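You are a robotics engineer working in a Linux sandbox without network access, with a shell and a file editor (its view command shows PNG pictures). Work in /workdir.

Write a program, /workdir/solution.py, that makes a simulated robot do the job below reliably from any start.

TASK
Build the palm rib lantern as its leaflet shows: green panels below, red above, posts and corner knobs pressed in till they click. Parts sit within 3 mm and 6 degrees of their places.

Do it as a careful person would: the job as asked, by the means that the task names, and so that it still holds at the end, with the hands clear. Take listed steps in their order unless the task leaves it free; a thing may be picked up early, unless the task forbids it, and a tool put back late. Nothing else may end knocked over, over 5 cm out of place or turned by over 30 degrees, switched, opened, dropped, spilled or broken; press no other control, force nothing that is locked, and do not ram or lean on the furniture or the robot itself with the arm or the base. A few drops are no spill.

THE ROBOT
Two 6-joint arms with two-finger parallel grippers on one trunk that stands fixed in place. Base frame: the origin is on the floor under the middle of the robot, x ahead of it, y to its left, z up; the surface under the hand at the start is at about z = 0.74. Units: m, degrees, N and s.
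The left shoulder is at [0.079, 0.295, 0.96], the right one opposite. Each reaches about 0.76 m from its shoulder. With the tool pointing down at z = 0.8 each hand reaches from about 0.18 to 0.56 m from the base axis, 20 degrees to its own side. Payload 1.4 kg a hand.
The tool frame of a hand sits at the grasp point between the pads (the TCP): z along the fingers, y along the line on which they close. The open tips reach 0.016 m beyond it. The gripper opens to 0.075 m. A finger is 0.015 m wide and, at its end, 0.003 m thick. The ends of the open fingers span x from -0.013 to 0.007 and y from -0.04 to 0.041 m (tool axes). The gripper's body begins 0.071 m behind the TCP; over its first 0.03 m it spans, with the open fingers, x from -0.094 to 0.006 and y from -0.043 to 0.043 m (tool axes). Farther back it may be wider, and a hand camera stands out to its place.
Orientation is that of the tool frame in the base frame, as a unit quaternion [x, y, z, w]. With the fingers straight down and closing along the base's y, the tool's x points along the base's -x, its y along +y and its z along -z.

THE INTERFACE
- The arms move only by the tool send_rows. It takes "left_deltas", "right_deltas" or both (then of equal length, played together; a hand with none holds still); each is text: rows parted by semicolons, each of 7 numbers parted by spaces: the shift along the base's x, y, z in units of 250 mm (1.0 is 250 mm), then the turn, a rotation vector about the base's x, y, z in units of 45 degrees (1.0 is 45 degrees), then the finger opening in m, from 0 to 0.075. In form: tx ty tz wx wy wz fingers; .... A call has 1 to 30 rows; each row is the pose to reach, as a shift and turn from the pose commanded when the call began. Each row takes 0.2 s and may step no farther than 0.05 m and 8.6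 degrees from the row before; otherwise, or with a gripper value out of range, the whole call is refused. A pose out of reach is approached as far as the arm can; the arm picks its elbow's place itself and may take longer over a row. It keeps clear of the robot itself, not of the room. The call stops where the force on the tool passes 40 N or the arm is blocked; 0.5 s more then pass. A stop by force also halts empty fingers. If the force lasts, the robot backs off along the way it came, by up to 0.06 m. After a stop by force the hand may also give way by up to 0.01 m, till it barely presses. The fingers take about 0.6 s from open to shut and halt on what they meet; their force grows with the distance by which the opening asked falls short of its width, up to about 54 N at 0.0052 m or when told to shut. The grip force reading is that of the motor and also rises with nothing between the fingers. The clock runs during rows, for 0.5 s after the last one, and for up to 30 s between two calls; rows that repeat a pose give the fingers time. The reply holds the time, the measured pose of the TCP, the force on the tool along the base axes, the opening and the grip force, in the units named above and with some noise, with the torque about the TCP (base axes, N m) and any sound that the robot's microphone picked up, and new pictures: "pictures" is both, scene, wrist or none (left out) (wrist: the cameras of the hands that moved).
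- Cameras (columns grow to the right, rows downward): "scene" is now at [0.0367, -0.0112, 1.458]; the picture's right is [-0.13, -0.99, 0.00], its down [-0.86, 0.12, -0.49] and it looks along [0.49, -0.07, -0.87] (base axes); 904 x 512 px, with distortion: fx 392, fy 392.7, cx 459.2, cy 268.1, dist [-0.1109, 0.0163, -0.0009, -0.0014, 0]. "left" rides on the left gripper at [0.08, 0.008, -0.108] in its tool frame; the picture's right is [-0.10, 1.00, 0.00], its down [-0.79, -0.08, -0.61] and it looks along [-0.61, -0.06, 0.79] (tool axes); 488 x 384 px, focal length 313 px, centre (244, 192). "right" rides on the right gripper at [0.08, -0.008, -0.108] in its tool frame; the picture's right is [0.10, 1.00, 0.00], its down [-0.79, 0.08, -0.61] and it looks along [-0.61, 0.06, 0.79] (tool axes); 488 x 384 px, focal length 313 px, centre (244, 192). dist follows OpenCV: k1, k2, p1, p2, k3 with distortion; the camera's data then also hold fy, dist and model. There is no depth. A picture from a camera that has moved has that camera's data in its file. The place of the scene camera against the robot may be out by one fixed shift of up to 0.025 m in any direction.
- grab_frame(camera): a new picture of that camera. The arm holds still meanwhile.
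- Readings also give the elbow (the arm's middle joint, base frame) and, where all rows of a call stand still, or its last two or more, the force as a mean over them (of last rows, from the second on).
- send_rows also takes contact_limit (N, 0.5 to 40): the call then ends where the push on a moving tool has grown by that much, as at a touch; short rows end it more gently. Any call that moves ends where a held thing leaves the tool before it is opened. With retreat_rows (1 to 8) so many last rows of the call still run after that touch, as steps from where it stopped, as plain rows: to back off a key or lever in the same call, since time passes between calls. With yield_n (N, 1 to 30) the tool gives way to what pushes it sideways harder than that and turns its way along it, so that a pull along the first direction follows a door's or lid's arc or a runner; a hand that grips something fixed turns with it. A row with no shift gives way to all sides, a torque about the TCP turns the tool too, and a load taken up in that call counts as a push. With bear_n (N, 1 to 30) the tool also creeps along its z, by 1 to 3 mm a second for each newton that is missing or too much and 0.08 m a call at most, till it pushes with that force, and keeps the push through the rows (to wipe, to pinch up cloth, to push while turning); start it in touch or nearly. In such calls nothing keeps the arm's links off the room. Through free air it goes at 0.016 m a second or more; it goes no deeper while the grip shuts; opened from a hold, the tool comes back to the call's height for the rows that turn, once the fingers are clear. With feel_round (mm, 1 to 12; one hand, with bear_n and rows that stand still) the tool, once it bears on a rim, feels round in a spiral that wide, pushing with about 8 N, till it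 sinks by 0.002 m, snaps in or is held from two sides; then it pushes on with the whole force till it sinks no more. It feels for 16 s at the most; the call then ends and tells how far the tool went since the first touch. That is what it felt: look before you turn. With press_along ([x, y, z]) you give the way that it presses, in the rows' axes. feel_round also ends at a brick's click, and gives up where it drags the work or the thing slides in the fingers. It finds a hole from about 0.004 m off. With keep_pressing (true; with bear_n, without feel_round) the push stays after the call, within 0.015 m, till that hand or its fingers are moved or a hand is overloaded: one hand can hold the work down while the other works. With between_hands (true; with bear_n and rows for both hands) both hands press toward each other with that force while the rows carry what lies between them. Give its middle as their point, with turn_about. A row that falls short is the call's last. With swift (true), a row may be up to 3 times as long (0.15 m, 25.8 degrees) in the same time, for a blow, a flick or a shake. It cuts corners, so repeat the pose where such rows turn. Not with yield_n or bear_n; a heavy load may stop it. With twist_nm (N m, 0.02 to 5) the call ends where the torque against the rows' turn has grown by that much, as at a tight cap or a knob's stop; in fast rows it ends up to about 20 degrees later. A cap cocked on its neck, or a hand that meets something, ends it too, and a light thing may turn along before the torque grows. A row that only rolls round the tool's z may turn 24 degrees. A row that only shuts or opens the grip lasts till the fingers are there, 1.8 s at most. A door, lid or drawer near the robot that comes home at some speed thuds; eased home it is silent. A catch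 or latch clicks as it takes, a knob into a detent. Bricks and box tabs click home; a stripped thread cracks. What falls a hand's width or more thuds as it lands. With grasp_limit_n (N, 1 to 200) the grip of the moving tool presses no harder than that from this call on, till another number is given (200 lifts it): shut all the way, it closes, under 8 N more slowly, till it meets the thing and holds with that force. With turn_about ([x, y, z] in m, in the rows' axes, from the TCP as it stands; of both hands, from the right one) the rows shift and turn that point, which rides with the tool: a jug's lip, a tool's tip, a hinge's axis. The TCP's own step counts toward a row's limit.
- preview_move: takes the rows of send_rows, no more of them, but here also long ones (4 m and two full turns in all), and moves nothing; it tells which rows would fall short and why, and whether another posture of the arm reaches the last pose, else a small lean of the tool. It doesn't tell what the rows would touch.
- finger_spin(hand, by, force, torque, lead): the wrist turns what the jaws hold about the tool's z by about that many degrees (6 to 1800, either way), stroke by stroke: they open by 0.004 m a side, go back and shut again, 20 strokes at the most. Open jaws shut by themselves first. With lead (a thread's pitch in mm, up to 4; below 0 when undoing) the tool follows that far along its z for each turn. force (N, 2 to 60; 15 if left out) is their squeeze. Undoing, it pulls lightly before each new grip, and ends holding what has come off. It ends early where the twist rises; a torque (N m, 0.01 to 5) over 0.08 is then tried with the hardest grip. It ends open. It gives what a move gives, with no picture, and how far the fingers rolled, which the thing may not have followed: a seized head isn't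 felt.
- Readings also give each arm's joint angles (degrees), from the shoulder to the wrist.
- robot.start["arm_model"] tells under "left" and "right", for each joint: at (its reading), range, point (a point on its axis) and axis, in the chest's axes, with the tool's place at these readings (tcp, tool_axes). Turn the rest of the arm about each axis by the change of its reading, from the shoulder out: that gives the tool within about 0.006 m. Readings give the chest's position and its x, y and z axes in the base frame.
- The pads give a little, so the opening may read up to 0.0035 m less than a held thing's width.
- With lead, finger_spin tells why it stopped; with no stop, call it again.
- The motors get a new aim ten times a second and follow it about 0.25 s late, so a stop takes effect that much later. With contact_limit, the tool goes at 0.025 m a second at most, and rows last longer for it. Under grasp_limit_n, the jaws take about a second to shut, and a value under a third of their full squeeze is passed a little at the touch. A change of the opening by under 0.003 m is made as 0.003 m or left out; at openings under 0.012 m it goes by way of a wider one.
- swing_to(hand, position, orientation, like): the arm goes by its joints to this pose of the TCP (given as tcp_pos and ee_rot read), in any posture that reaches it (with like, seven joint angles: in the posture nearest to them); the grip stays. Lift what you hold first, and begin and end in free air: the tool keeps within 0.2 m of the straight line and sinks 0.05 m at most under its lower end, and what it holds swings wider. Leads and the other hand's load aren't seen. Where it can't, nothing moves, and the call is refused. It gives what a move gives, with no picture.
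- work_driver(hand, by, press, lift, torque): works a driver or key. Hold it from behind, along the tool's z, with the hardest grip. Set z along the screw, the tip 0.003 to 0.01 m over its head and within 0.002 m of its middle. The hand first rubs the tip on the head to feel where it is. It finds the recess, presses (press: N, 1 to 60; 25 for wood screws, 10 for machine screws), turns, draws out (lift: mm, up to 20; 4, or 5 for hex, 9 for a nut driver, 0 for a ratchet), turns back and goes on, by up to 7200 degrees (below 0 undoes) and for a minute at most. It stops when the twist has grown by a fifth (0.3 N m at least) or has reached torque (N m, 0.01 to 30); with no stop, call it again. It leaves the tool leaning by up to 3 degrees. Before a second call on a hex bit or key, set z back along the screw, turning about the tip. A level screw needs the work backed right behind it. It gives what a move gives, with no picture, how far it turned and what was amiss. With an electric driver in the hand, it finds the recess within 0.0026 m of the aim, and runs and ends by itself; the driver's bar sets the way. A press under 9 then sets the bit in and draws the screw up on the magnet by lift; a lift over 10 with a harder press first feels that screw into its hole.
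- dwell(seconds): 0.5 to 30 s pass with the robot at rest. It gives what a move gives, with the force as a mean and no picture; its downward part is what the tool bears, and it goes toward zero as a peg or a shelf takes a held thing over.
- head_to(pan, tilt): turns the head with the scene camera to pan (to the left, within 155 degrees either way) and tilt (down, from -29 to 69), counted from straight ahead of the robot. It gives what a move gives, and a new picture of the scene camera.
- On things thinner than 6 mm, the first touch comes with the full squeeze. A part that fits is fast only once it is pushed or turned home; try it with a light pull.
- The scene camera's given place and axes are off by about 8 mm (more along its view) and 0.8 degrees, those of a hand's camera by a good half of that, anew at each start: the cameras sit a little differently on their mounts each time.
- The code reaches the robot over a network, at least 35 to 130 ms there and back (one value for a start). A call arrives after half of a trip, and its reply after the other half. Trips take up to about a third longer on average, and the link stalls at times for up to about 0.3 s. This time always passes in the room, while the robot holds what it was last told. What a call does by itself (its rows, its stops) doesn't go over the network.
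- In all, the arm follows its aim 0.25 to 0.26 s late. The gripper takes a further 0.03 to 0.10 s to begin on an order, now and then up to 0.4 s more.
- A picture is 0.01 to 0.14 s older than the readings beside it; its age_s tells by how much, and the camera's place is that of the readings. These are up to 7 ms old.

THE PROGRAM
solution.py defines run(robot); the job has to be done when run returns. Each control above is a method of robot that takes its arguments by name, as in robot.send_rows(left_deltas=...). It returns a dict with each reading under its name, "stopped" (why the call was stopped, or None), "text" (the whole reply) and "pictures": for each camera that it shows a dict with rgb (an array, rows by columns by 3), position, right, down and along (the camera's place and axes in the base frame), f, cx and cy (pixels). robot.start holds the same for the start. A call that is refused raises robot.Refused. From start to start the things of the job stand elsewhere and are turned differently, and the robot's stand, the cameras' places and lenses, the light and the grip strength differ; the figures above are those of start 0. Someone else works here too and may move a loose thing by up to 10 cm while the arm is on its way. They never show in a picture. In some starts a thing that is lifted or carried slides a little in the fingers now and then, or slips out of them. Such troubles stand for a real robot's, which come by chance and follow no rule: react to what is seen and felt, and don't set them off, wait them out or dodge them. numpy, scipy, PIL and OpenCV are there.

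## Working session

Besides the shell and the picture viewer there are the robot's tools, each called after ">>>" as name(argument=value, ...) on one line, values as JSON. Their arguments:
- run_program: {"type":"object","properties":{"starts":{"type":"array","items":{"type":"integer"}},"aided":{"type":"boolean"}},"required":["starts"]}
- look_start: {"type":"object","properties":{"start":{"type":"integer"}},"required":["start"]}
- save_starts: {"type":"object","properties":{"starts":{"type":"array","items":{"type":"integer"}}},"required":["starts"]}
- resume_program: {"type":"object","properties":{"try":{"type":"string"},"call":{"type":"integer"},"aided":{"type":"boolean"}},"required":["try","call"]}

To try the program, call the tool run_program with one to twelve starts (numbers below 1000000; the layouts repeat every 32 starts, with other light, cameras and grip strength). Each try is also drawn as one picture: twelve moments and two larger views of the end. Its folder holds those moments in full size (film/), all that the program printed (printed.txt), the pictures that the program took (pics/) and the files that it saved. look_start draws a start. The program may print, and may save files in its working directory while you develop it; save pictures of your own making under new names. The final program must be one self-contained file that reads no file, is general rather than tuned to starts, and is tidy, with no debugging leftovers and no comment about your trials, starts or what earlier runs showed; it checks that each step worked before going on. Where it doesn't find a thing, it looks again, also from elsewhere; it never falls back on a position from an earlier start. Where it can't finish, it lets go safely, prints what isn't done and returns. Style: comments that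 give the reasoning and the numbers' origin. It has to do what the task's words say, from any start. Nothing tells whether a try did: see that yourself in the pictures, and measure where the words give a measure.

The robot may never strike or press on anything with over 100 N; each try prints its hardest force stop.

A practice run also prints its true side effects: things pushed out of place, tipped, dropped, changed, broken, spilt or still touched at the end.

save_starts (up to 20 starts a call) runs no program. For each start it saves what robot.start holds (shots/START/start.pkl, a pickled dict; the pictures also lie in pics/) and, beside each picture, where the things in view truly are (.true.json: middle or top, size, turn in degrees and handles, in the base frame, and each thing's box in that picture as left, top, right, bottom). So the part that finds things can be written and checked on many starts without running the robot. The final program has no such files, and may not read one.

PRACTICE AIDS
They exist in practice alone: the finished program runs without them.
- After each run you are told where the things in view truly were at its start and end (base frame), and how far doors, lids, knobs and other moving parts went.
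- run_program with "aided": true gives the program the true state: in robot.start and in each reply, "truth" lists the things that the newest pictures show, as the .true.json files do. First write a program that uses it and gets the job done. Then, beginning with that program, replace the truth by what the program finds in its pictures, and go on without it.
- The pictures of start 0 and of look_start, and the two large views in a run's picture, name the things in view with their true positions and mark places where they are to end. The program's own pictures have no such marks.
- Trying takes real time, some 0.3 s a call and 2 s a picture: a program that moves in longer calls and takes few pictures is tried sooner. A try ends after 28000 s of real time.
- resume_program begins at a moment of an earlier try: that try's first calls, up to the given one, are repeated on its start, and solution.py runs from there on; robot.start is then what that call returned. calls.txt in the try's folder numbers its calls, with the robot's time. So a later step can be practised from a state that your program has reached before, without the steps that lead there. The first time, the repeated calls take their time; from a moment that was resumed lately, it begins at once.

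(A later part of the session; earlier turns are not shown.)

```bash
cd /workdir; cat src/p3*.py
```

```text
# -------------------------------------------------------------------------------------- vision

def step_up(value, low, high):
    return np.clip((value - low) / (high - low), 0, 1)


def colour_shares(rgb):
    """How well each pixel fits each colour class, from 0 to 1.

    In the plane of log(R/G) and log(G/B) a material keeps its direction from light to shade: red
    weave lies at 15 degrees, brown wood at 40, pale wood at 68, green weave at 112, the table at 220.
    """
    smooth = cv2.GaussianBlur(rgb, (0, 0), 0.6)
    logs = np.log(smooth + 6)
    a, b = logs[..., 0] - logs[..., 1], logs[..., 1] - logs[..., 2]
    hue, strength = np.degrees(np.arctan2(b, a) + np.pi / 3) % 360 - 60, np.hypot(a, b)
    brightness = smooth.mean(2)

    def hues(low, high, least):
        return step_up(hue, low - 4, low + 4) * step_up(hue, high + 4, high - 4) * step_up(strength, least / 2, least * 1.5)

    blue = hues(185, 260, 0.12)
    table = np.median(brightness[blue > 0.9]) if (blue > 0.9).mean() > 0.01 else 130.0
    grey = step_up(strength, 0.3, 0.15)
    return np.stack([blue, hues(-10, 52, 0.12), hues(52, 90, 0.22), hues(90, 150, 0.25), hues(-10, 28, 0.3),
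                     grey * (1 - blue) * step_up(brightness, 0.5 * table, 0.8 * table),
                     step_up(strength, 0.4, 0.25) * step_up(brightness, 0.85 * table, 0.65 * table)]).astype(np.float32)


class Picture:
    def __init__(self, data):
        self.rgb = data["rgb"].astype(np.float32)
        self.shares = colour_shares(self.rgb)
        self.light = np.log(cv2.GaussianBlur(self.rgb.mean(2), (0, 0), 0.6) + 20)[None]
        self.size = np.array(self.rgb.shape[1::-1])
        self.focal = np.array([data["f"], data.get("fy", data["f"])])
        self.centre = np.array([data["cx"], data["cy"]]) - 0.5  # the cameras count from a pixel's corner
        self.distortion = data.get("dist", np.zeros(5))
        self.given = shift(*data["position"])
        self.given[:3, :3] = Rotation.from_matrix(np.c_[data["right"], data["down"], data["along"]]).as_matrix()
        self.blinds = np.zeros((0, 4))  # balls over the arms that stand in the picture

    def project(self, points):
        """Pixels of points in the camera's frame; points behind or far beside it land outside."""
        depth = np.maximum(points[..., 2], 1e-6)
        x, y = np.clip(points[..., 0] / depth, -1.8, 1.8), np.clip(points[..., 1] / depth, -1.8, 1.8)
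        k1, k2, p1, p2, k3 = self.distortion
        if k1:
            r = x * x + y * y
            radial = 1 + r * (k1 + r * (k2 + r * k3))
            x, y = x * radial + 2 * p1 * x * y + p2 * (r + 2 * x * x), y * radial + 2 * p2 * x * y + p1 * (r + 2 * y * y)
        return np.stack([x, y], -1) * self.focal + self.centre

    def shows(self, pixels, border=5):
        return ((pixels > border) & (pixels < self.size - 1 - border)).all(-1)

    def shares_at(self, points, *colours, layers=None):
        """The shares of the given colour classes at the points; 0 outside the picture."""
        pixels = self.project(points)
        u, v = np.moveaxis(np.clip(np.rint(pixels), 0, self.size - 1).astype(int), -1, 0)
        shown = self.shows(pixels, 0)
        return [(self.shares if layers is None else layers)[colour, v, u] * shown for colour in colours]

    def covered(self, things, camera):
        """Mask of the pixels that these things account for, with a rim of one pixel."""
        mask = np.zeros(self.rgb.shape[:2], np.uint8)
        for thing in things:
            for solid in thing.kind.solids:
                corners = carry(inverse(camera) @ thing.pose, solid.corners)
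                if corners[:, 2].min() > 0.01:
                    cv2.fillConvexPoly(mask, cv2.convexHull(np.rint(self.project(corners)).astype(np.int32)), 1)
        return cv2.dilate(mask, np.ones((3, 3), np.uint8))

    def border(self, own, behind, inner, outer):
        """How much the pairs of points look like a thing of one class ending before another.

        Deep shade and a grazing view take the colour out of wood, so the end of the background
        counts as much as the end of the thing's colour; both together count most.
        """
        own_in, behind_in = self.shares_at(inner, own, behind)
        own_out, behind_out = self.shares_at(outer, own, behind)
        ends, begins = own_in * (1 - own_out), behind_out * (1 - behind_in)
        return 0.65 * (ends + begins) - 0.3 * ends * begins

    def contrast(self, inner, outer):
        """How much the pairs of points differ in brightness, from 0 to 1."""
        one, other = (self.shares_at(points, 0, layers=self.light)[0] for points in (inner, outer))
        return step_up(np.abs(one - other), 0.05, 0.5) * (one * other > 0)

    def colour(self, points):
        """Interpolated RGB at points of shape (rows, columns, 3)."""
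        return cv2.remap(self.rgb, self.project(points).astype(np.float32), None, cv2.INTER_LINEAR,
                         borderMode=cv2.BORDER_REPLICATE)


def first_hits(things, eye, targets):
    """Casts rays from the eye through the targets.

    Returns how far each gets, as a share of the way to its target, and the colour and the index
    of the thing that it meets (-1 for none).
    """
    way, colour, met = np.full(len(targets), np.inf), np.full(len(targets), -1), np.full(len(targets), -1)
    for index, thing in enumerate(things):
        to_local = inverse(thing.pose)
        origin = carry(to_local, eye[None])[0]
        rays = carry(to_local, targets) - origin
        heading = unit(rays)
        if not (length(np.cross(heading, origin)) < thing.kind.radius).any():
            continue
        for solid in thing.kind.solids:
            near = np.flatnonzero(length(np.cross(heading, solid.centre - origin)) < solid.radius)
            rate = rays[near] @ solid.planes[:, :3].T + 1e-12
            crossing = -(solid.planes[:, :3] @ origin + solid.planes[:, 3]) / rate
            enters, leaves = np.where(rate < 0, crossing, 0).max(1), np.where(rate > 0, crossing, np.inf).min(1)
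            hit = (enters < leaves) & (enters < way[near])
            way[near[hit]], colour[near[hit]], met[near[hit]] = enters[hit], solid.colour, index
    return way, colour, met


def behind_balls(balls, eye, targets):
    """Whether the way from the eye to each target passes through one of the balls."""
    rays, centres = targets - eye, balls[:, :3] - eye
    nearest = np.clip(rays @ centres.T / (rays ** 2).sum(1)[:, None], 0, 1)
    return (length(nearest[..., None] * rays[:, None] - centres) < balls[:, 3]).any(1)


def edge_frames(kind, eyes, focal):
    """For eye(s) in the kind's frame: which edge samples are outline, which are creases facing the
    eye, and the step in space that moves each of them outward by one pixel."""
    view = kind.points - eyes[..., None, :]
    one, other = (view * kind.one_face).sum(-1) < 0, (view * kind.other_face).sum(-1) < 0
    out = unit(np.cross(kind.steps, view))
    out *= np.where((out * (kind.one_face + kind.other_face)).sum(-1) < 0, -1, 1)[..., None]
    return one != other, one & other & kind.creases, out * length(view)[..., None] / focal


class Outline:
    """The edge samples of a thing that a camera should see, in the thing's own frame.

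    Samples are 'bold' where the colour class changes across the edge: those cannot be taken for a
    shadow's edge, so they alone decide whether the thing is there.
    """

    def __init__(self, thing, others, picture, camera):
        kind, pose = thing.kind, thing.pose
        seen = inverse(camera) @ pose
        eye = inverse(seen)[:3, 3]
        outline, crease, out = edge_frames(kind, eye, picture.focal[0])
        keep = np.flatnonzero((outline | crease) & picture.shows(picture.project(carry(seen, kind.points))))
        points, out = kind.points[keep], out[keep]
        lifted = points + 0.3 * MM * unit(kind.one_face + kind.other_face)[keep]
        probes = carry(pose, np.vstack([lifted, points - 1.5 * out, points + 2.5 * out]))
        things = [thing] + [other for other in others if other is not thing]
        way, colour, met = (a.reshape(3, -1) for a in first_hits(things, camera[:3, 3], probes))
        clear = (way[0] > 0.995) & ((way[1:] > 0.99) | (met[1:] == 0)).all(0)
        clear &= ~behind_balls(picture.blinds, camera[:3, 3], probes[:len(keep)])
        bold = outline[keep] & (colour[1] == kind.colours[keep]) & (colour[2] != colour[1])
        steps = kind.steps[keep]
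        pixels = length(np.cross(steps, unit(points - eye))) / length(out)
        self.points, self.out, self.bold = points[clear], out[clear], bold[clear]
        self.along = unit(steps[clear]) * length(self.out)[:, None]
        self.colours, self.pixels = kind.colours[keep][clear], pixels[clear]
        self.behind = np.where(colour[2] < 0, BLUE, colour[2])[clear]

    def telling(self):
        return self.pixels[self.bold].sum() + 0.2 * self.pixels.sum() > 25

    def search(self, picture, seen, covariance, rng):
        """The twist within the covariance that best lays the edges on changes of colour or brightness.

        Random guesses are drawn ever closer round the best ones, with ever finer probes.
        """
        bold, faint = (rng.permutation(np.flatnonzero(self.bold == flag))[:count] for flag, count in ((True, 100), (False, 50)))
        weight = min(0.6 * self.pixels[~self.bold].sum() / self.pixels[self.bold].sum(), 0.5) / max(len(faint), 1)
        values, vectors = np.linalg.eigh(covariance)
        root = vectors * np.sqrt(np.maximum(values, 0))
        mean, scatter = np.zeros(6), 1.4 * np.eye(6)
        for _ in range(6):
            draws = np.vstack([mean, mean + rng.standard_normal((1200, 6)) @ scatter.T])
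            poses = seen @ nudge(draws @ root.T)
            probe = np.clip(self.doubt(root @ scatter @ scatter.T @ root.T) / 4, 1.8, 8)
            across_bold, across_faint = ([carry(poses, self.points[chosen] + side * probe * self.out[chosen])
                                          for side in (-1, 1)] for chosen in (bold, faint))
            score = picture.border(self.colours[bold], self.behind[bold], *across_bold).mean(1)
            score += weight * picture.contrast(*across_faint).sum(1)
            best = draws[np.argsort((draws ** 2).sum(1) / 2 - 60 * score)[:30]]
            mean = best[0]
            scatter = np.linalg.cholesky(0.8 * np.cov(best.T) + 0.1 * scatter @ scatter.T)
        return root @ mean

    def slopes(self):
        """Pixels by which each sample moves outward, per unit of the thing's twist."""
        gradient = self.out / (self.out ** 2).sum(1)[:, None]
        return np.c_[gradient, np.cross(self.points, gradient)]

    def doubt(self, covariance):
        """How many pixels the less certain edges may be off."""
        slopes = self.slopes()
        return np.sqrt(np.percentile(((slopes @ covariance) * slopes).sum(1), 80))

    def match(self, picture, seen, reach):
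        """Each sample's offset to the likeliest edge within reach (pixels), and whether it has one."""
        steps = np.arange(-reach - 0.5, reach + 0.6, 0.5)
        lines = self.points[:, None] + self.out[:, None] * steps[:, None]

        def moved(by):
            return carry(seen, lines + by[:, None])

        middle = sum(picture.colour(moved(self.along * k + self.out * 0.5))
                     - picture.colour(moved(self.along * k - self.out * 0.5)) for k in (-1.2, 0, 1.2)) / 3
        slope = length(middle)
        contrast = slope / (picture.colour(moved(0 * self.out)).mean(2) + 40)
        border = picture.border(self.colours[:, None], self.behind[:, None], moved(-1.8 * self.out), moved(2.2 * self.out))
        score = np.minimum(contrast, 0.4) * np.where(self.bold[:, None], np.maximum(border, 0.05), 0.3)
        before, peak, after = slope[:, :-2], slope[:, 1:-1], slope[:, 2:]
        score = score[:, 1:-1] * ((peak >= before) & (peak > after))
        rows, best = np.arange(len(lines)), (score * np.exp(-(steps[1:-1] / reach) ** 2)).argmax(1)
        between = 0.25 * (before - after) / np.minimum(before - 2 * peak + after, -1e-6)
        return steps[best + 1] + between[rows, best], score[rows, best] > 0.025

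    def fit(self, picture, seen, covariance, twist):
        """Refines the twist.  Returns it, the normal equations of the edges, and the share that fits."""
        slopes = self.slopes()
        # Neighbouring samples err alike, so every 12 pixels of edge count as one look good to 0.4 pixels.
        worth = np.minimum(self.pixels / 12, 1) / 0.4 ** 2 * np.where(self.bold, 1, 0.5)
        for reach, tolerance in ((4, 2.0), (3, 1.2), (2, 0.8), (2, 0.8)):
            offsets, found = self.match(picture, seen @ nudge(twist), reach)
            wanted = offsets + slopes @ twist
            for _ in range(3):
                weights = found * worth / (1 + ((wanted - slopes @ twist) / tolerance) ** 2) ** 2
                information, pull = slopes.T * weights @ slopes, slopes.T * weights @ wanted
                twist = covariance @ np.linalg.solve(np.eye(6) + information @ covariance, pull)
        fits = found & (np.abs(wanted - slopes @ twist) < 1.2)
        return twist, information, pull, np.average(fits, weights=self.pixels * np.where(self.bold, 1, 0.1))


def propose(kind, rests, picture, camera, known, area):
    """Likely poses of a kind of thing on the table, best first, each with a score from 0 to 1.

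    rests are the ways in which it may lie at the origin, area the ranges of x and y.  A pose scores
    where its outline parts the thing's colour from the table's, or from a thing that is known.
    """
    size, to_camera = np.ptp(kind.cloud, axis=0).max(), inverse(camera)
    tile = max(0.048, size / 2)
    covered = picture.covered(known, camera)
    layers = np.stack([picture.shares[kind.colour] * (1 - covered), np.maximum(picture.shares[BLUE], 0.5 * covered), covered])
    within = np.array(box(*[np.arange(-tile / 2, tile / 2, max(0.004, size / 35))] * 2, [0]))
    found = []
    for centre in np.array(box(*[np.arange(low + tile / 2, high + tile / 2, tile) for low, high in area], [TABLE])):
        # Most tiles can be passed over, as they show too little of the colour for the thing's size.
        around = within[:, None] * max(1.5, 1.2 * size / tile) + centre + np.outer([0, 0.5, 1], Z) * min(size, 0.03)
        if picture.shares_at(carry(to_camera, around), 0, layers=layers)[0].mean() < min(0.2, 8 * size ** 2):
            continue
        for rest in rests:
            pose = shift(*centre) @ rest
            outline = Outline(SimpleNamespace(kind=kind, pose=pose), [], picture, camera)
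            chosen = np.flatnonzero(outline.bold & (outline.colours == kind.colour) & (outline.behind == BLUE))
            chosen = chosen[::1 + len(chosen) // 50]
            if len(chosen) < 6:
                continue
            probe = outline.out[chosen] * (3 if size > 0.07 else 1.5)
            inner, outer = (carry(to_camera, carry(pose, outline.points[chosen] + k * probe) + within[:, None])
                            for k in (-1, 1.3))
            own, hidden = picture.shares_at(inner, 0, 2, layers=layers)
            table, = picture.shares_at(outer, 1, layers=layers)
            weights = outline.pixels[chosen] + 1e-6
            # What known things hide counts neither way, up to a half of the outline.
            scores = (own * table) @ weights / np.maximum((1 - hidden) @ weights, weights.sum() / 2)
            found.append((scores.max(), shift(*within[scores.argmax()]) @ pose))
    best = []
    for score, pose in sorted(found, key=lambda pair: -pair[0]):
        if all(length(pose[:2, 3] - other[:2, 3]) > 0.02 for _, other in best):
            best.append((score, pose))
    return best
```

```bash
cd /workdir; cat src/p4*.py
```

```text
# ---------------------------------------------------------------------------- the world's model

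class Estimate:
    """Something with unknowns in the filter; slots says where they lie in its state."""

    def __init__(self, world, deviations):
        self.world = world
        self.slots = slice(len(world.covariance), len(world.covariance) + len(deviations))
        world.covariance = np.pad(world.covariance, (0, len(deviations)))
        world.estimates.append(self)
        self.loosen(deviations)

    def loosen(self, deviations):
        self.world.covariance[self.slots, self.slots] += np.diag(np.square(deviations))

    def forget(self, deviations):
        self.world.covariance[self.slots] = self.world.covariance[:, self.slots] = 0
        self.loosen(deviations)


class Thing(Estimate):
    """A rigid thing that rides on its parent: a rack, the base, a hand, a finger's arm or nothing."""

    def __init__(self, world, kind, local, deviations, parent=None):
        super().__init__(world, deviations)
        self.kind, self.local, self.parent = kind, local, parent
        world.things.append(self)

    @property
    def pose(self):
        return self.local if self.parent is None else self.parent.pose @ self.local

    def jacobian(self):
        """(6, states): the twist of the pose, about the base origin, per error of the state."""
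        out = np.zeros((6, len(self.world.covariance))) if self.parent is None else self.parent.jacobian()
        out[:, self.slots] += adjoint(self.pose)
        return out

    def correct(self, change):
        self.local = self.local @ nudge(change)

    def hand_over(self, parent):
        """Gives the thing another parent, and keeps what is known of where it is."""
        pose, before = self.pose, self.jacobian()
        change = np.eye(len(self.world.covariance))
        change[self.slots] = adjoint(inverse(pose)) @ (before if parent is None else before - parent.jacobian())
        self.world.covariance = change @ self.world.covariance @ change.T
        self.parent, self.local = parent, pose if parent is None else inverse(parent.pose) @ pose

    def loosen_about(self, frame, deviations):
        """Allows for a further twist, with these deviations in the axes of the given pose."""
        root = adjoint(inverse(self.pose) @ frame) * deviations
        self.world.covariance[self.slots, self.slots] += root @ root.T

    def put(self, parent, local, deviations):
        self.parent, self.local = parent, local
        self.forget(deviations)


class Camera(Estimate):
    """A camera whose given pose is off by an unknown twist; it rides on an arm or on the head."""

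    def __init__(self, world, deviations, arm=None):
        super().__init__(world, deviations)
        self.arm, self.error, self.given = arm, np.eye(4), np.eye(4)

    @property
    def pose(self):
        pose = self.given @ self.error
        return pose if self.arm is None else self.arm.pose @ pose

    def jacobian(self):
        out = np.zeros((6, len(self.world.covariance))) if self.arm is None else self.arm.jacobian()
        out[:, self.slots] += adjoint(self.pose)
        return out

    def correct(self, change):
        self.error = self.error @ nudge(change)


class Linkage(Estimate):
    """Where an arm's tool truly is.

    Each true joint angle is its reading plus an offset, a sag that grows with the load, backlash
    on the side that it came from, and a small drift that fades as the arm moves on.  The arm's
    stand also leans and sits a little off.  The priors are the spread seen in calibrations.
    """

    SAG, BACKLASH = np.array([0, 0.05, 0.05, 0.5, 0.6, 0]), np.array([0.12, 0.02, 0, 0.01, 0.01, 0.02])
    DRIFT = np.array([0.04, 0.04, 0.04, 0.06, 0.06, 0.06])
    DEVIATIONS = np.r_[np.full(6, 2.5), [0, 0.08, 0.08, 0.3, 0.5, 0], [0.05] + [0.03] * 5, DRIFT,
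                       spread(4 * MM, [0.7, 0.7, 0])]

    def __init__(self, world, side):
        super().__init__(world, self.DEVIATIONS)
        self.side, self.sign = side, SIDES[side]
        self.errors = np.r_[np.zeros(6), self.SAG, self.BACKLASH, np.zeros(6)]
        self.shoulder = self.leaning = shift(*SHOULDER * [1, self.sign, 1])
        self.read, self.slack = None, np.zeros(6)
        self.camera = Camera(world, spread([3.2 * MM, 3.2 * MM, 6.5 * MM], 0.27), self)
        self.fingers = [Thing(world, kind, np.eye(4), np.zeros(6), self) for kind in FINGERS.values()]

    def error_terms(self, joints, slack):
        return np.hstack([np.eye(6), np.diag(gravity_torques(self.sign, joints)), np.diag(slack), np.eye(6)])

    def reading_for(self, joints):
        return joints - self.error_terms(joints, np.zeros(6)) @ self.errors

    def pose_at(self, joints):
        return self.stand @ tool_pose(self.sign, joints)

    def joints_at(self, pose):
        return joints_for(self.sign, inverse(self.stand) @ pose)

    def correct(self, change):
        self.errors = self.errors + change[:24]
        self.leaning = self.leaning @ nudge(change[24:])
        self.stand = self.leaning @ inverse(self.shoulder)
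        self.joints = self.read + self.error_terms(self.read, self.slack) @ self.errors
        self.pose = self.pose_at(self.joints)

    def jacobian(self):
        out = np.zeros((6, len(self.world.covariance)))
        by_joint = adjoint(self.stand) @ joint_twists(self.sign, self.joints)
        out[:, self.slots] = np.c_[by_joint @ np.radians(self.error_terms(self.read, self.slack)), adjoint(self.leaning)]
        return out

    def take_readings(self, reply):
        self.opening = reply[self.side + "_opening"]
        for side, finger in zip(FINGERS, self.fingers):
            finger.local = shift(y=side * self.opening / 2)
        axes = Rotation.from_quat(reply[self.side + "_ee_rot"]).as_matrix()
        self.take_pose(reply[self.side + "_tcp_pos"], axes, np.delete(reply[self.side + "_joint angles"], 2))

    def take_pose(self, position, axes, coarse_joints):
        """The joints are worked out from the tool's pose, which is given with more digits."""
        self.read_pose = shift(*position)
        self.read_pose[:3, :3] = axes
        read = joints_for(self.sign, self.read_pose)
        if not joint_room(read) > -5:
            read = coarse_joints
        if self.read is not None:
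            moved = read - self.read
            self.slack = np.clip(self.slack - moved / self.BACKLASH[0], -1, 1)
            self.fade(np.exp(-np.maximum(np.abs(moved) - 0.12, 0).sum() / 25))  # 0.12: the readings' rounding
        self.read = read
        self.correct(np.zeros(30))

    def fade(self, kept, deviations=DRIFT):
        """Keeps only this share of what was known of the drift."""
        drift, kept = slice(self.slots.start + 18, self.slots.start + 24), kept * np.ones(6)
        self.errors = self.errors * np.r_[np.ones(18), kept]
        self.world.covariance[drift] *= kept[:, None]
        self.world.covariance[:, drift] *= kept
        self.world.covariance[drift, drift] += np.diag((1 - kept ** 2) * deviations ** 2)


class World:
    """One extended Kalman filter over the robot's errors and the poses of all things."""

    # What the shapes' models and the pictures' edges cannot be trusted below.
    FLOOR = np.diag(spread(0.15 * MM, 0.08) ** 2)

    def __init__(self):
        self.covariance, self.estimates, self.things = np.zeros((0, 0)), [], []
        self.rng = np.random.default_rng(0)

    def relative(self, thing, other):
        """Jacobian and covariance of a thing's twist, in its own axes, against something else."""
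        jacobian = adjoint(inverse(thing.pose)) @ (thing.jacobian() - other.jacobian())
        return jacobian, jacobian @ self.covariance @ jacobian.T

    def steer(self, thing, other, twist, information, pull):
        """Moves all estimates to agree with a sighting of the thing, off by about this twist against
        the other.  Returns by how much the covariance may shrink for it."""
        measured = inverse(other.pose) @ thing.pose @ nudge(twist)
        total = np.zeros(len(self.covariance))
        for _ in range(3):  # the first errors are degrees, too large for one linear step
            jacobian, covariance = self.relative(thing, other)
            gain = self.covariance @ jacobian.T @ np.linalg.inv(np.eye(6) + information @ (covariance + self.FLOOR))
            left = twist_of(inverse(thing.pose) @ other.pose @ measured)
            change = gain @ (pull + information @ (left + jacobian @ total - twist)) - total
            total += change
            for estimate in self.estimates:
                estimate.correct(change[estimate.slots])
        return gain @ information @ (jacobian @ self.covariance)

    def absorb(self, *sighting):
        shrunk = self.covariance - self.steer(*sighting)
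        self.covariance = (shrunk + shrunk.T) / 2

    def snapshot(self):
        return self.covariance.copy(), [dict(vars(estimate)) for estimate in self.estimates]

    def restore(self, snapshot):
        self.covariance = snapshot[0].copy()
        for estimate, fields in zip(self.estimates, snapshot[1]):
            vars(estimate).update(fields)

    def observe(self, thing, picture, camera, enough=0.55, doubt=np.inf):
        """Fits a thing in a picture and learns from it if enough of its edges fit.

        Returns the share that fits, or None if too little of the thing should be in view, or if its
        edges are more pixels in doubt than given.
        """
        outline = Outline(thing, self.things, picture, camera.pose)
        covariance = self.relative(thing, camera)[1] + self.FLOOR
        if not outline.telling() or outline.doubt(covariance) > doubt:
            return None
        seen, twist = inverse(camera.pose) @ thing.pose, np.zeros(6)
        if outline.doubt(covariance) > 1.5 and outline.bold.sum() >= 4:
            twist = outline.search(picture, seen, covariance, self.rng)
            # What hides what is worked out anew, with all else moved as that find suggests.
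            before, firm = self.snapshot(), np.linalg.inv(self.FLOOR)
            self.steer(thing, camera, twist, firm, firm @ twist)
            outline = Outline(thing, self.things, picture, camera.pose)
            self.restore(before)
            if not outline.telling():
                return None
        twist, information, pull, share = outline.fit(picture, seen, covariance, twist)
        if twist @ np.linalg.solve(covariance, twist) > 60:  # far beyond what was thought possible
            share = 0.0
        if share >= enough:
            self.absorb(thing, camera, twist, information, pull)
        return share

    def evidence(self, thing, picture, camera):
        """How much more the picture's colours are as with the thing than as without it, from -1 to 1.

        None if it would make next to no difference.
        """
        cloud, eye = thing.kind.cloud, camera.pose[:3, 3]
        points = carry(thing.pose, cloud + 0.2 * (cloud.mean(0) - cloud))
        way, own, _ = first_hits([thing], eye, points)
        other_way, other, _ = first_hits([known for known in self.things if known is not thing], eye, points)
        other, seen = np.where(other < 0, BLUE, other), carry(inverse(camera.pose), points)
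        tells = (way < other_way) & (own != other) & picture.shows(picture.project(seen))
        tells &= ~behind_balls(picture.blinds, eye, points)
        if tells.mean() < 0.1:
            return None
        with_it, without = picture.shares_at(seen[tells], own[tells], other[tells])
        return (with_it - without).mean()

    def locate(self, thing, rests, picture, camera, area):
        """Looks all over the area for a thing that lies on the table; True if it is there."""
        before = self.snapshot()
        known = [other for other in self.things if other is not thing]
        tried = []
        for score, pose in propose(thing.kind, rests, picture, camera.pose, known, area)[:3]:
            if score < 0.25:
                break
            # The guess says where it is for this camera; where it is on the table is left open.
            level = adjoint(inverse(pose) @ shift(*pose[:3, 3]))
            thing.put(None, pose, np.zeros(6))
            self.covariance[thing.slots, thing.slots] = level @ np.diag(on_table(0.1, 4 * bool(thing.kind.turns)) ** 2) @ level.T
            back = np.linalg.inv(level)
            self.absorb(thing, camera, np.zeros(6), back.T @ np.diag([1, 1, 0, 0, 0, 0]) @ back / (4 * MM) ** 2, np.zeros(6))
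            share = self.observe(thing, picture, camera)
            if share is None:  # mostly hidden, so the colours alone must do
                share = 0.55 * (score > 0.6)
            if share >= 0.55:
                tried.append((share + score, self.snapshot()))
            self.restore(before)
        if tried:
            self.restore(max(tried, key=lambda pair: pair[0])[1])
        return bool(tried)


def on_table(metres, degrees):
    """Deviations of a thing that stands on the table, so can only slide and turn."""
    return spread([metres, metres, 0.1 * MM], [0.05, 0.05, degrees])


def upright(kind):
    """The ways in which a kind can stand, in steps of 7.5 degrees."""
    return turn("z", np.arange(-180, 180, 7.5) / kind.turns)[::kind.turns] if kind.turns else np.eye(4)[None]
```

```bash
cd /workdir; cat src/p6*.py src/p7*.py
```

```text
# ------------------------------------------------------------------------- looking at the bench

AREA = ((0.14, 0.80), (-0.72, 0.62))  # all of the table that the hands can reach
# How far the parts may stand off the middle of their slots.
IN_SLOT = {PANEL_RACK: spread([1 * MM, 0.6 * MM, 0.1 * MM], [1.2, 0.1, 0.3]), POST_RACK: spread(0.3 * MM, 0.3)}


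class Bench(World):
    """The robot at its table: it finds the kit, calibrates the arms and keeps track of all parts."""

    def __init__(self, robot):
        super().__init__()
        self.robot = robot
        self.arms = [Arm(self, side) for side in SIDES]
        self.arms[0].other, self.arms[1].other = self.arms[::-1]
        # The scene camera's stated errors, with the lean of the robot's stand on top.
        self.head = Camera(self, spread([15 * MM, 15 * MM, 20 * MM], 1.1))
        self.parts = []  # all that lies on the table or stands in a rack, and the racks
        self.lost = []  # those that are not where they were thought to be
        self.sounds = []
        self.wall = self.overview = self.shots = None

    def call(self, name, **arguments):
        reply = getattr(self.robot, name)(**arguments)
        for arm in self.arms:
            if arm.side + "_tcp_pos" in reply:
                arm.take_readings(reply)
        self.sounds.append(reply.get("heard", ""))
        return reply

    def park(self):
        """Swings the empty hands aside, the outer one first."""
        for arm in sorted(self.arms, key=lambda arm: -arm.pose[1, 3] * arm.sign):
            if not arm.held:
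                arm.park()

    def take_picture(self, camera):
        name = "scene" if camera is self.head else camera.arm.side
        picture = Picture(self.call("grab_frame", camera=name)["pictures"][name])
        if camera is self.head:
            camera.given = picture.given
        else:  # a picture's axes are given more finely than the tool's, but its place has an offset of its own
            camera.arm.take_pose(camera.arm.read_pose[:3, 3], (picture.given @ inverse(camera.given))[:3, :3], camera.arm.read)
        picture.blinds = np.vstack([arm.blinds() for arm in self.arms if arm is not camera.arm])
        return picture

    def look(self, cameras, *wanted):
        """Takes pictures and fits the things to them, the large and steady ones first.

        Returns for each of the wanted things whether it is there, or None where it is hidden.
        A thing is believed to have shifted or gone only after a pause and a second look.
        """
        steady = [thing for thing in self.of_kind(BASE, FRAME, POST_RACK, PANEL_RACK) if not isinstance(thing.parent, Arm)]
        first = [thing for thing in wanted if thing.kind in FINGERS.values() or thing in steady]
        for again in (False, True):
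            self.shots = [(self.take_picture(camera), camera) for camera in cameras]
            before, found = self.snapshot(), {}
            for thing in dict.fromkeys(first + steady + list(wanted)):
                if thing in self.things and thing in wanted:
                    found[thing] = self.recognise(thing)
                elif thing in self.things:
                    # A corner of a thing that was not aimed at is easily mistaken, so it is not searched for.
                    self.fit_shots(thing, enough=0.8, doubt=4)
            if again or not {"shifted", "gone"} & set(found.values()):
                return [None if found.get(thing) is None else found[thing] != "gone" for thing in wanted]
            self.restore(before)
            self.call("dwell", seconds=1)

    def fit_shots(self, thing, **options):
        return np.array([self.observe(thing, *shot, **options) for shot in self.shots], float)

    def recognise(self, thing):
        """Fits a thing in the last pictures: it is 'there', 'shifted' or 'gone', or hidden (None)."""
        before, height = self.snapshot(), thing.pose[2, 3]
        shares = self.fit_shots(thing)
        shown = ~np.isnan(shares)
        if not shown.any():
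            return None
        if shares[shown].mean() < 0.8 and thing in self.parts:
            unmoved = self.snapshot()
            self.restore(before)
            held = isinstance(thing.parent, Arm)
            if held:
                thing.loosen_about(thing.parent.pose @ shift(*GRIP_POINT), spread([6 * MM, 0.5 * MM, 6 * MM], [3, 10, 3]))
            elif thing.parent in self.of_kind(BASE):
                thing.loosen(spread([3 * MM, 3 * MM, 0.012], 4))
            else:
                (thing.parent or thing).loosen_about(shift(*thing.pose[:3, 3]), on_table(0.012, 8))
            shifted = np.nan_to_num(self.fit_shots(thing))[shown].mean()
            sunk = not held and thing.pose[2, 3] < height - 4 * MM
            if shifted > max(shares[shown].mean() + 0.1, 0.7) and not sunk:
                return "shifted"
            self.restore(unmoved)
        # Pale wood before pale wood shows half of its edges; an empty place shows a third at the most.
        return "there" if shares[shown].max() >= 0.4 else "gone"

    def of_kind(self, *kinds):
        return [thing for thing in self.parts if thing.kind in kinds]

    def add(self, kind, local=np.eye(4), deviations=np.zeros(6), parent=None):
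        self.parts.append(Thing(self, kind, local, deviations, parent))
        return self.parts[-1]

    def lose(self, thing):
        if thing not in self.lost:
            self.lost.append(thing)
            self.things.remove(thing)

    def free_slots(self, kind):
        """The racks' empty slots that suit a kind of part, as (rack, pose in it)."""
        holder, slots = (POST_RACK, POST_SLOTS) if kind is POST else (PANEL_RACK, PANEL_SLOTS * (kind in PANELS.values()))
        return [(rack, slot) for rack in self.of_kind(holder) if rack not in self.lost for slot in slots
                if all(length(thing.local[:3, 3] - slot[:3, 3]) > 0.02 for thing in self.things if thing.parent is rack)]

    def back_in_rack(self, part, picture, camera):
        """Whether a lost part shows in a slot of its rack; it is then no longer lost."""
        for rack, slot in self.free_slots(part.kind):
            if (self.evidence(SimpleNamespace(kind=part.kind, pose=rack.pose @ slot), picture, camera) or 0) > 0.25:
                part.put(rack, slot, IN_SLOT[rack.kind])
                self.things.append(part)
                self.lost.remove(part)
                return True
        return False

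    def search_picture(self, picture, camera, things, area=AREA):
        """Looks for lost things on the table, turned as nearly as can be as they were."""
        for thing in list(things):
            if self.back_in_rack(thing, picture, camera):
                continue
            kind, contents = thing.kind, [part for part in self.things if part.parent is thing]
            others = self.things = [other for other in self.things if other not in contents] + [thing]
            thing.kind = filled(kind, [(part.kind, part.local) for part in contents])
            found = self.locate(thing, turn("z", yaw_of(thing.pose)) @ upright(kind), picture, camera, area)
            thing.kind, self.things = kind, others[:None if found else -1] + contents
            if found:
                self.lost.remove(thing)

    def survey(self):
        """Finds the kit with the scene camera, with both arms out of the way."""
        self.park()
        self.call("head_to", pan=0, tilt=62)
        picture = self.overview = self.take_picture(self.head)
        rack = self.find_rack(PANEL_RACK, PANELS[GREEN], PANEL_SLOTS, picture)
        for slot in PANEL_SLOTS:
            self.add(self.weave(rack.pose @ slot, picture), slot, IN_SLOT[PANEL_RACK], rack)
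        rack = self.find_rack(POST_RACK, POST, POST_SLOTS, picture)
        for slot in POST_SLOTS:
            self.add(POST, slot, IN_SLOT[POST_RACK], rack)
        # The frame comes before the base, whose outline it shares, and small things come last.
        for kind in [FRAME, BASE, ROOF, CANDLE, CUP] + [KNOB] * 4:
            self.lose(self.add(kind))
            self.search_picture(picture, self.head, self.parts[-1:])
        self.fence(picture)

    def find_rack(self, kind, contents, slots, picture):
        rack = self.add(filled(kind, [(contents, slot) for slot in slots]))
        if not self.locate(rack, upright(kind), picture, self.head, AREA):
            raise Trouble(f"the {kind.name} is not to be seen")
        rack.kind = kind
        return rack

    def weave(self, pose, picture):
        """The kind of the panel at this pose, by the colour of its weave."""
        points = carry(inverse(self.head.pose) @ pose, np.array(box(range(-36, 37, 4), [0], range(26, 44, 3))) * MM)
        green, red = (share.mean() for share in picture.shares_at(points, GREEN, RED))
        if max(green, red) < 0.15:
            raise Trouble("a slot of the panel rack shows no weave")
        return PANELS[GREEN if green > red else RED]

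    def fence(self, picture):
        """Puts a wall where the bare table ends behind the kit: at the leaflet and at others' things."""
        xs, ys = np.arange(0.38, 0.90, 0.005), np.arange(-0.6, 0.6, 0.01)
        points = carry(inverse(self.head.pose), np.array(box(xs, ys, [TABLE])))
        layers = np.stack([picture.shares[BLUE], 1.0 - picture.covered(self.things, self.head.pose)])
        blue, shown = (share.reshape(len(xs), -1) for share in picture.shares_at(points, 0, 1, layers=layers))
        found = np.full(len(ys), len(xs) - 1)
        for i in range(len(xs) - 14, 3, -1):
            found[(blue[i - 4:i].mean(0) > 0.5) & ((shown * (1 - blue))[i:i + 14].mean(0) > 0.85)] = i
        # The posts hide stretches of the leaflet's foot: an end counts for 6 cm to either side, if no table shows there.
        nearest = [found[max(j - 6, 0):j + 7].min() for j in range(len(ys))]
        ends = [xs[i if blue[i:i + 10, j].mean() < 0.25 else found[j]] for j, i in enumerate(nearest)]
        blocks, first = [], 0
        for j in range(1, len(ys) + 1):
            if j == len(ys) or np.ptp(ends[first:j + 1]) > 0.012:
                x, span = min(ends[first:j]) / MM, (ys[first] / MM - 5, ys[j - 1] / MM + 5)
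                if x < 820:  # the leaflet leans back by more than 25 degrees
                    blocks += [block((x, x + 100), span, (0, 60)), block((x + 25, x + 125), span, (60, 280))]
                first = j
        kind = obstacle("wall", blocks or [block((900, 1000), (-600, 600), (0, 280))])
        self.wall = self.wall or Thing(self, kind, shift(z=TABLE), np.zeros(6))
        self.wall.kind = kind

    def bare(self, points, ignoring=()):
        """Whether the last overview shows bare table at the points, or one of the ignored things."""
        picture = self.overview
        layers = np.maximum(picture.shares[BLUE], cv2.dilate(picture.covered(ignoring, self.head.pose), np.ones((5, 5))))
        return picture.shares_at(carry(inverse(self.head.pose), points), 0, layers=layers[None])[0] > 0.5

    def views(self, arm, target, distances, pitches=(-15, 45), aside=0.0, count=400):
        """Random true joint angles from which the arm's camera sees the target clear of the fingers."""
        def draw(low, high):
            return self.rng.uniform(low, high, count)

        heading = np.degrees(np.arctan2(target[1] - arm.sign * SHOULDER[1], target[0] - SHOULDER[0]))
        axes = pointing(heading + draw(-65, 65), draw(*pitches)) @ turn("x", draw(-15, 15))
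        mount = arm.camera.given @ arm.camera.error
        # The fingers fill the picture's lower half, so the target is put about 14 degrees above its middle.
        rays = np.c_[draw(-aside, aside), -0.25 + draw(0, aside / 2), np.ones(count)]
        aims = carry(mount, draw(*distances)[:, None] * unit(rays))
        joints = arm.joints_at(shift(*target) @ axes @ shift(*-aims.T))
        return joints[joint_room(joints) > 8]

    def calibrate(self, arm):
        """Shows the arm's camera the large parts from postures as unlike as can be."""
        arm.other.park()
        targets = [thing for thing in self.of_kind(BASE, FRAME, POST_RACK, PANEL_RACK) if thing not in self.lost
                   and (thing.kind is BASE or arm.sign * thing.pose[1, 3] > 0)]
        targets.sort(key=lambda thing: thing.kind is not BASE)
        visited, seen = [], 0
        for target in (targets * 10)[:10]:
            # At first the hand may be 4 cm from where it is thought to be.
            margin = 0.055 if seen < 2 else 0.03
            views = self.views(arm, target.pose[:3, 3] + 0.02 * Z, (0.2, 0.3))
            novelty = np.min([length(views - joints) for joints in visited], 0) if visited else -length(views[:, 4:] - [90, 0])
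            views = views[np.argsort(-novelty)[:60]]
            views = views[arm.gaps(views) >= margin] if len(views) else views
            if not len(views):
                continue
            arm.travel(views[0], margin)
            visited.append(views[0])
            self.shots = [(self.take_picture(arm.camera), arm.camera)]
            # The fingers, seen a few times, tie the camera to the tool.
            for finger in arm.fingers * (seen < 3):
                self.fit_shots(finger)
            # All else rests on these fits, so only good ones are learnt from.
            if self.fit_shots(target, enough=0.85)[0] >= 0.85:
                seen += 1
                for thing in self.of_kind(BASE, FRAME, POST_RACK, PANEL_RACK):
                    if thing is not target and thing not in self.lost:
                        self.fit_shots(thing, enough=0.85, doubt=4)
                if seen >= 3:
                    self.search_picture(*self.shots[0], self.lost)
            if seen == 7:
                break
        if seen < 5:
            raise Trouble(f"the {arm.side} hand's camera does not find the kit")


# ------------------------------------------------------------------------------ choosing a grip

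STANDOFF = 0.085  # from this far back the open hand's camera sees a part whole
HOVER = 0.018  # a carried part stops this far over its seat's mouth


class Handling:
    """How a kind of part is held and put in; sizes are given in millimetres.

    points: where on the part the pads may close, across its y axis, with the fingers pitched as in
    pointing(); best_pitch is the pitch that suits its seat.  width lies between the pads, and play
    is how much wider they open.  A part may be let go as far over its seat as one of the drops, and
    the shutting pads may tip it by one of the leans.
    """

    def __init__(self, points, pitches, best_pitch, width, play, squeeze=200, drops=(0,), leans=(0,)):
        rows = np.array([(*point, pitch, rank) for rank, point in enumerate(points) for pitch in pitches], float)
        self.grips = shift(*rows[:, :3].T * MM) @ pointing(0, rows[:, 3]) @ shift(*-GRIP_POINT)
        self.costs = ((rows[:, 3] - best_pitch) / 15) ** 2 + 0.2 * rows[:, 4]
        self.width, self.opening = width * MM, (width + play) * MM
        self.squeeze, self.drops = squeeze, np.array(drops) * MM
        self.leans = shift(z=12 * MM) @ turn("x", leans) @ shift(z=-12 * MM)
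        self.lean_costs = np.abs(leans) / 5


HANDLING = {
    # The base is too wide for the hand, which takes it between the recess and an outer face.
    BASE: Handling([(0, 49.2, 27.5), (0, -49.2, 27.5)], range(0, 41, 5), 12, 51.6, 14),
    CUP: Handling([(0, 0, 20)], range(-45, 56, 5), 12, 44.6, 22, squeeze=12, drops=(0, 3), leans=(0, 10, -10)),
    CANDLE: Handling([(0, 0, 35)], range(-45, 66, 5), 12, 36, 26, squeeze=25, leans=(0, 10, -10)),
    # At 10 degrees the fingertips are right under the wrist, which is best for pressing.
    POST: Handling([(0, 0, 105), (0, 0, 92), (0, 0, 120)], range(0, 71, 5), 12, 18, 16),
    # At 22 degrees the hand follows a lower panel farthest down between the posts.
    # The rack's slots let a panel lean by 9 degrees, and each degree adds 4 mm to the reach.
    PANELS[GREEN]: Handling([(0, 0, 53)], range(-10, 61, 5), 22, 6, 22, drops=range(0, 50, 8), leans=(0, 7, -7)),
    PANELS[RED]: Handling([(0, 0, 53)], range(-10, 61, 5), 22, 6, 22, drops=range(0, 20, 8), leans=(0, 7, -7)),
    FRAME: Handling([(0, 57.35, 10.5), (0, -57.35, 10.5)], range(-10, 41, 5), 8, 35.3, 22),
    KNOB: Handling([(0, 0, 13), (0, 0, 16), (-3, 0, 19)], [*range(-45, 51, 5), 52, 54], 12, 20.6, 22, leans=(0, 10, -10)),
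    ROOF: Handling([(0, 0, 42)], range(-45, 61, 5), 12, 21, 24),
}


class Seat:
    """A place for a part, on a parent or on the table.  entry is how far over it the part first
    meets something."""

    def __init__(self, parent, local, entry=0.0):
        self.parent, self.local, self.entry = parent, local, entry

    @property
    def pose(self):
        return self.local if self.parent is None else self.parent.pose @ self.local


def spins(kind):
    """The turns that leave a kind of part as it was."""
    return turn("z", np.arange(0, 360, 360 / (kind.turns or 24)))


def backed(tool, distances):
    return tool[..., None, :, :] @ shift(z=-np.asarray(distances))


def raised(tool, heights):
    return shift(z=heights) @ tool[..., None, :, :]


def posture_costs(arm, paths):
    """For paths (..., n, 4, 4) of the tool: small where all joints stay far from their ends."""
    joints = arm.joints_at(paths)
    room = joint_room(joints).min(-1)
    twisted = np.nan_to_num((joints[..., 0, 4] - 90) ** 2 / 50 ** 2 + joints[..., 0, 5] ** 2 / 110 ** 2)
    return np.where(room > 1, (np.maximum(22 - room, 0) / 10) ** 2 + twisted, np.inf)


def gap_cost(gap):
    """The hand arrives within about 2 mm, so less room than that is no room."""
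    return np.inf if gap < 2.5 * MM else (max(0.012 - gap, 0) / 0.006) ** 2


def cheapest(bounds, extra, limit=np.inf):
    """The least of bound + extra(index) over an array of bounds, with its index and extra's result."""
    best = (limit, None, None)
    for flat in np.argsort(bounds, axis=None):
        index = np.unravel_index(flat, bounds.shape)
        if bounds[index] >= best[0] - 0.15:
            break
        cost, result = extra(index, best[0] - bounds[index])
        if bounds[index] + cost < best[0]:
            best = (bounds[index] + cost, index, result)
    return best


def choose(arms, part, seats, limit=np.inf, turning=True):
    """The best way to take a part and put it on one of the seats, or None if none is under the limit.

    A plan holds the part, the arm, the tool's pose in the part's frame before the pads shut (take)
    and after (grip), the seat as given (goal) and as turned for this grip, and how high over it the
    part is let go.  Without turning, the part ends on the seat as it is given.  A part that is held
    keeps its grip.
    """
    handling, turns, top = HANDLING[part.kind], spins(part.kind), seats[0].entry + HOVER
    grips, costs, held = handling.grips, handling.costs, isinstance(part.parent, Arm)
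    if held:
        arms, grips, costs = [part.parent], inverse(part.local)[None], np.zeros(1)
    elif not turning:
        grips, costs, turns = np.vstack(turns[:, None] @ grips), np.tile(costs, len(turns)), turns[:1]
    tipped = np.vstack(handling.leans[:, None] @ turns)
    takes = part.pose @ tipped @ grips[:, None]
    puts = (np.array([seat.pose for seat in seats])[:, None] @ turns)[None] @ grips[:, None, None]
    ways_in = backed(takes, np.linspace(0, STANDOFF, 5))
    ways_up = raised(takes, [0.015, 0.035])
    ways_down = raised(puts, np.linspace(0, top, 4))
    take_bounds = np.array([posture_costs(arm, np.concatenate([ways_in, ways_up], -3)) for arm in arms])
    take_bounds = np.zeros((1, 1, 1)) if held else take_bounds + np.repeat(handling.lean_costs, len(turns))
    put_bounds = np.array([posture_costs(arm, ways_down) for arm in arms])

    def both_ends(index, limit):
        arm, grip = arms[index[0]], index[1]

        def gap(poses, opening, skip=()):
            """Brushing what lies under the hand does no harm, so room below it counts fourfold."""
            joints = arm.joints_at(poses)
            least = arm.gaps(joints, opening, skip, others=arm.PARKED).min() if joint_room(joints).min() > 0 else 0.0
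            if not 0 < least < 0.012:
                return least
            return min(4 * least, arm.gaps(joints, opening, skip, others=arm.PARKED, higher=9 * MM).min())

        def take_cost(k, _):
            if held:
                return 0.0, None
            cost = gap_cost(gap(ways_in[grip][k], handling.opening, [part]))
            return cost + gap_cost(gap(ways_up[grip][k], handling.width, [part])) / 4 if cost < np.inf else cost, None

        def put_cost(k, _):
            best = (np.inf, 0.0)
            for drop in handling.drops:
                if drop / 0.02 < best[0]:
                    tool = shift(z=drop) @ puts[grip][k]
                    path = np.vstack([raised(tool, np.linspace(0, top - drop, 6)), backed(tool, [0.02, 0.04])])
                    best = min(best, (drop / 0.02 + gap_cost(gap(path, handling.width + 8 * MM, [part])), drop))
            return best

        def sifted(bounds, poses, opening):
            """Rules out, all at once, the poses at which the hand would be inside something."""
            bounds, left = bounds.copy(), bounds < limit + bounds.min()
            if left.any():
                bounds[left] += np.where(arm.gaps(arm.joints_at(poses[left]), opening, [part], others=arm.PARKED) > 0, 0, np.inf)
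            return bounds

        bounds = take_bounds[index] if held else sifted(take_bounds[index], takes[grip], handling.opening)
        take, spin, _ = cheapest(bounds, take_cost, limit + take_bounds[index].min())
        if spin is None:
            return np.inf, None
        bounds = sifted(put_bounds[index], shift(z=handling.drops[-1]) @ puts[grip], handling.width + 8 * MM)
        put, where, drop = cheapest(bounds, put_cost, limit + put_bounds[index].min())
        if where is None:
            return np.inf, None
        goal, turned = seats[where[0]], turns[spin[0] % len(turns)]
        plan = SimpleNamespace(part=part, arm=arm, take=tipped[spin] @ grips[grip], grip=turned @ grips[grip], goal=goal,
                               seat=Seat(goal.parent, goal.local @ turns[where[1]] @ inverse(turned), goal.entry), drop=drop)
        return take + put - take_bounds[index].min() - put_bounds[index].min(), plan

    cost, _, plan = cheapest(costs + take_bounds.min(2) + put_bounds.min((2, 3)), both_ends, limit)
    if plan:
        plan.cost = cost
    return plan
```

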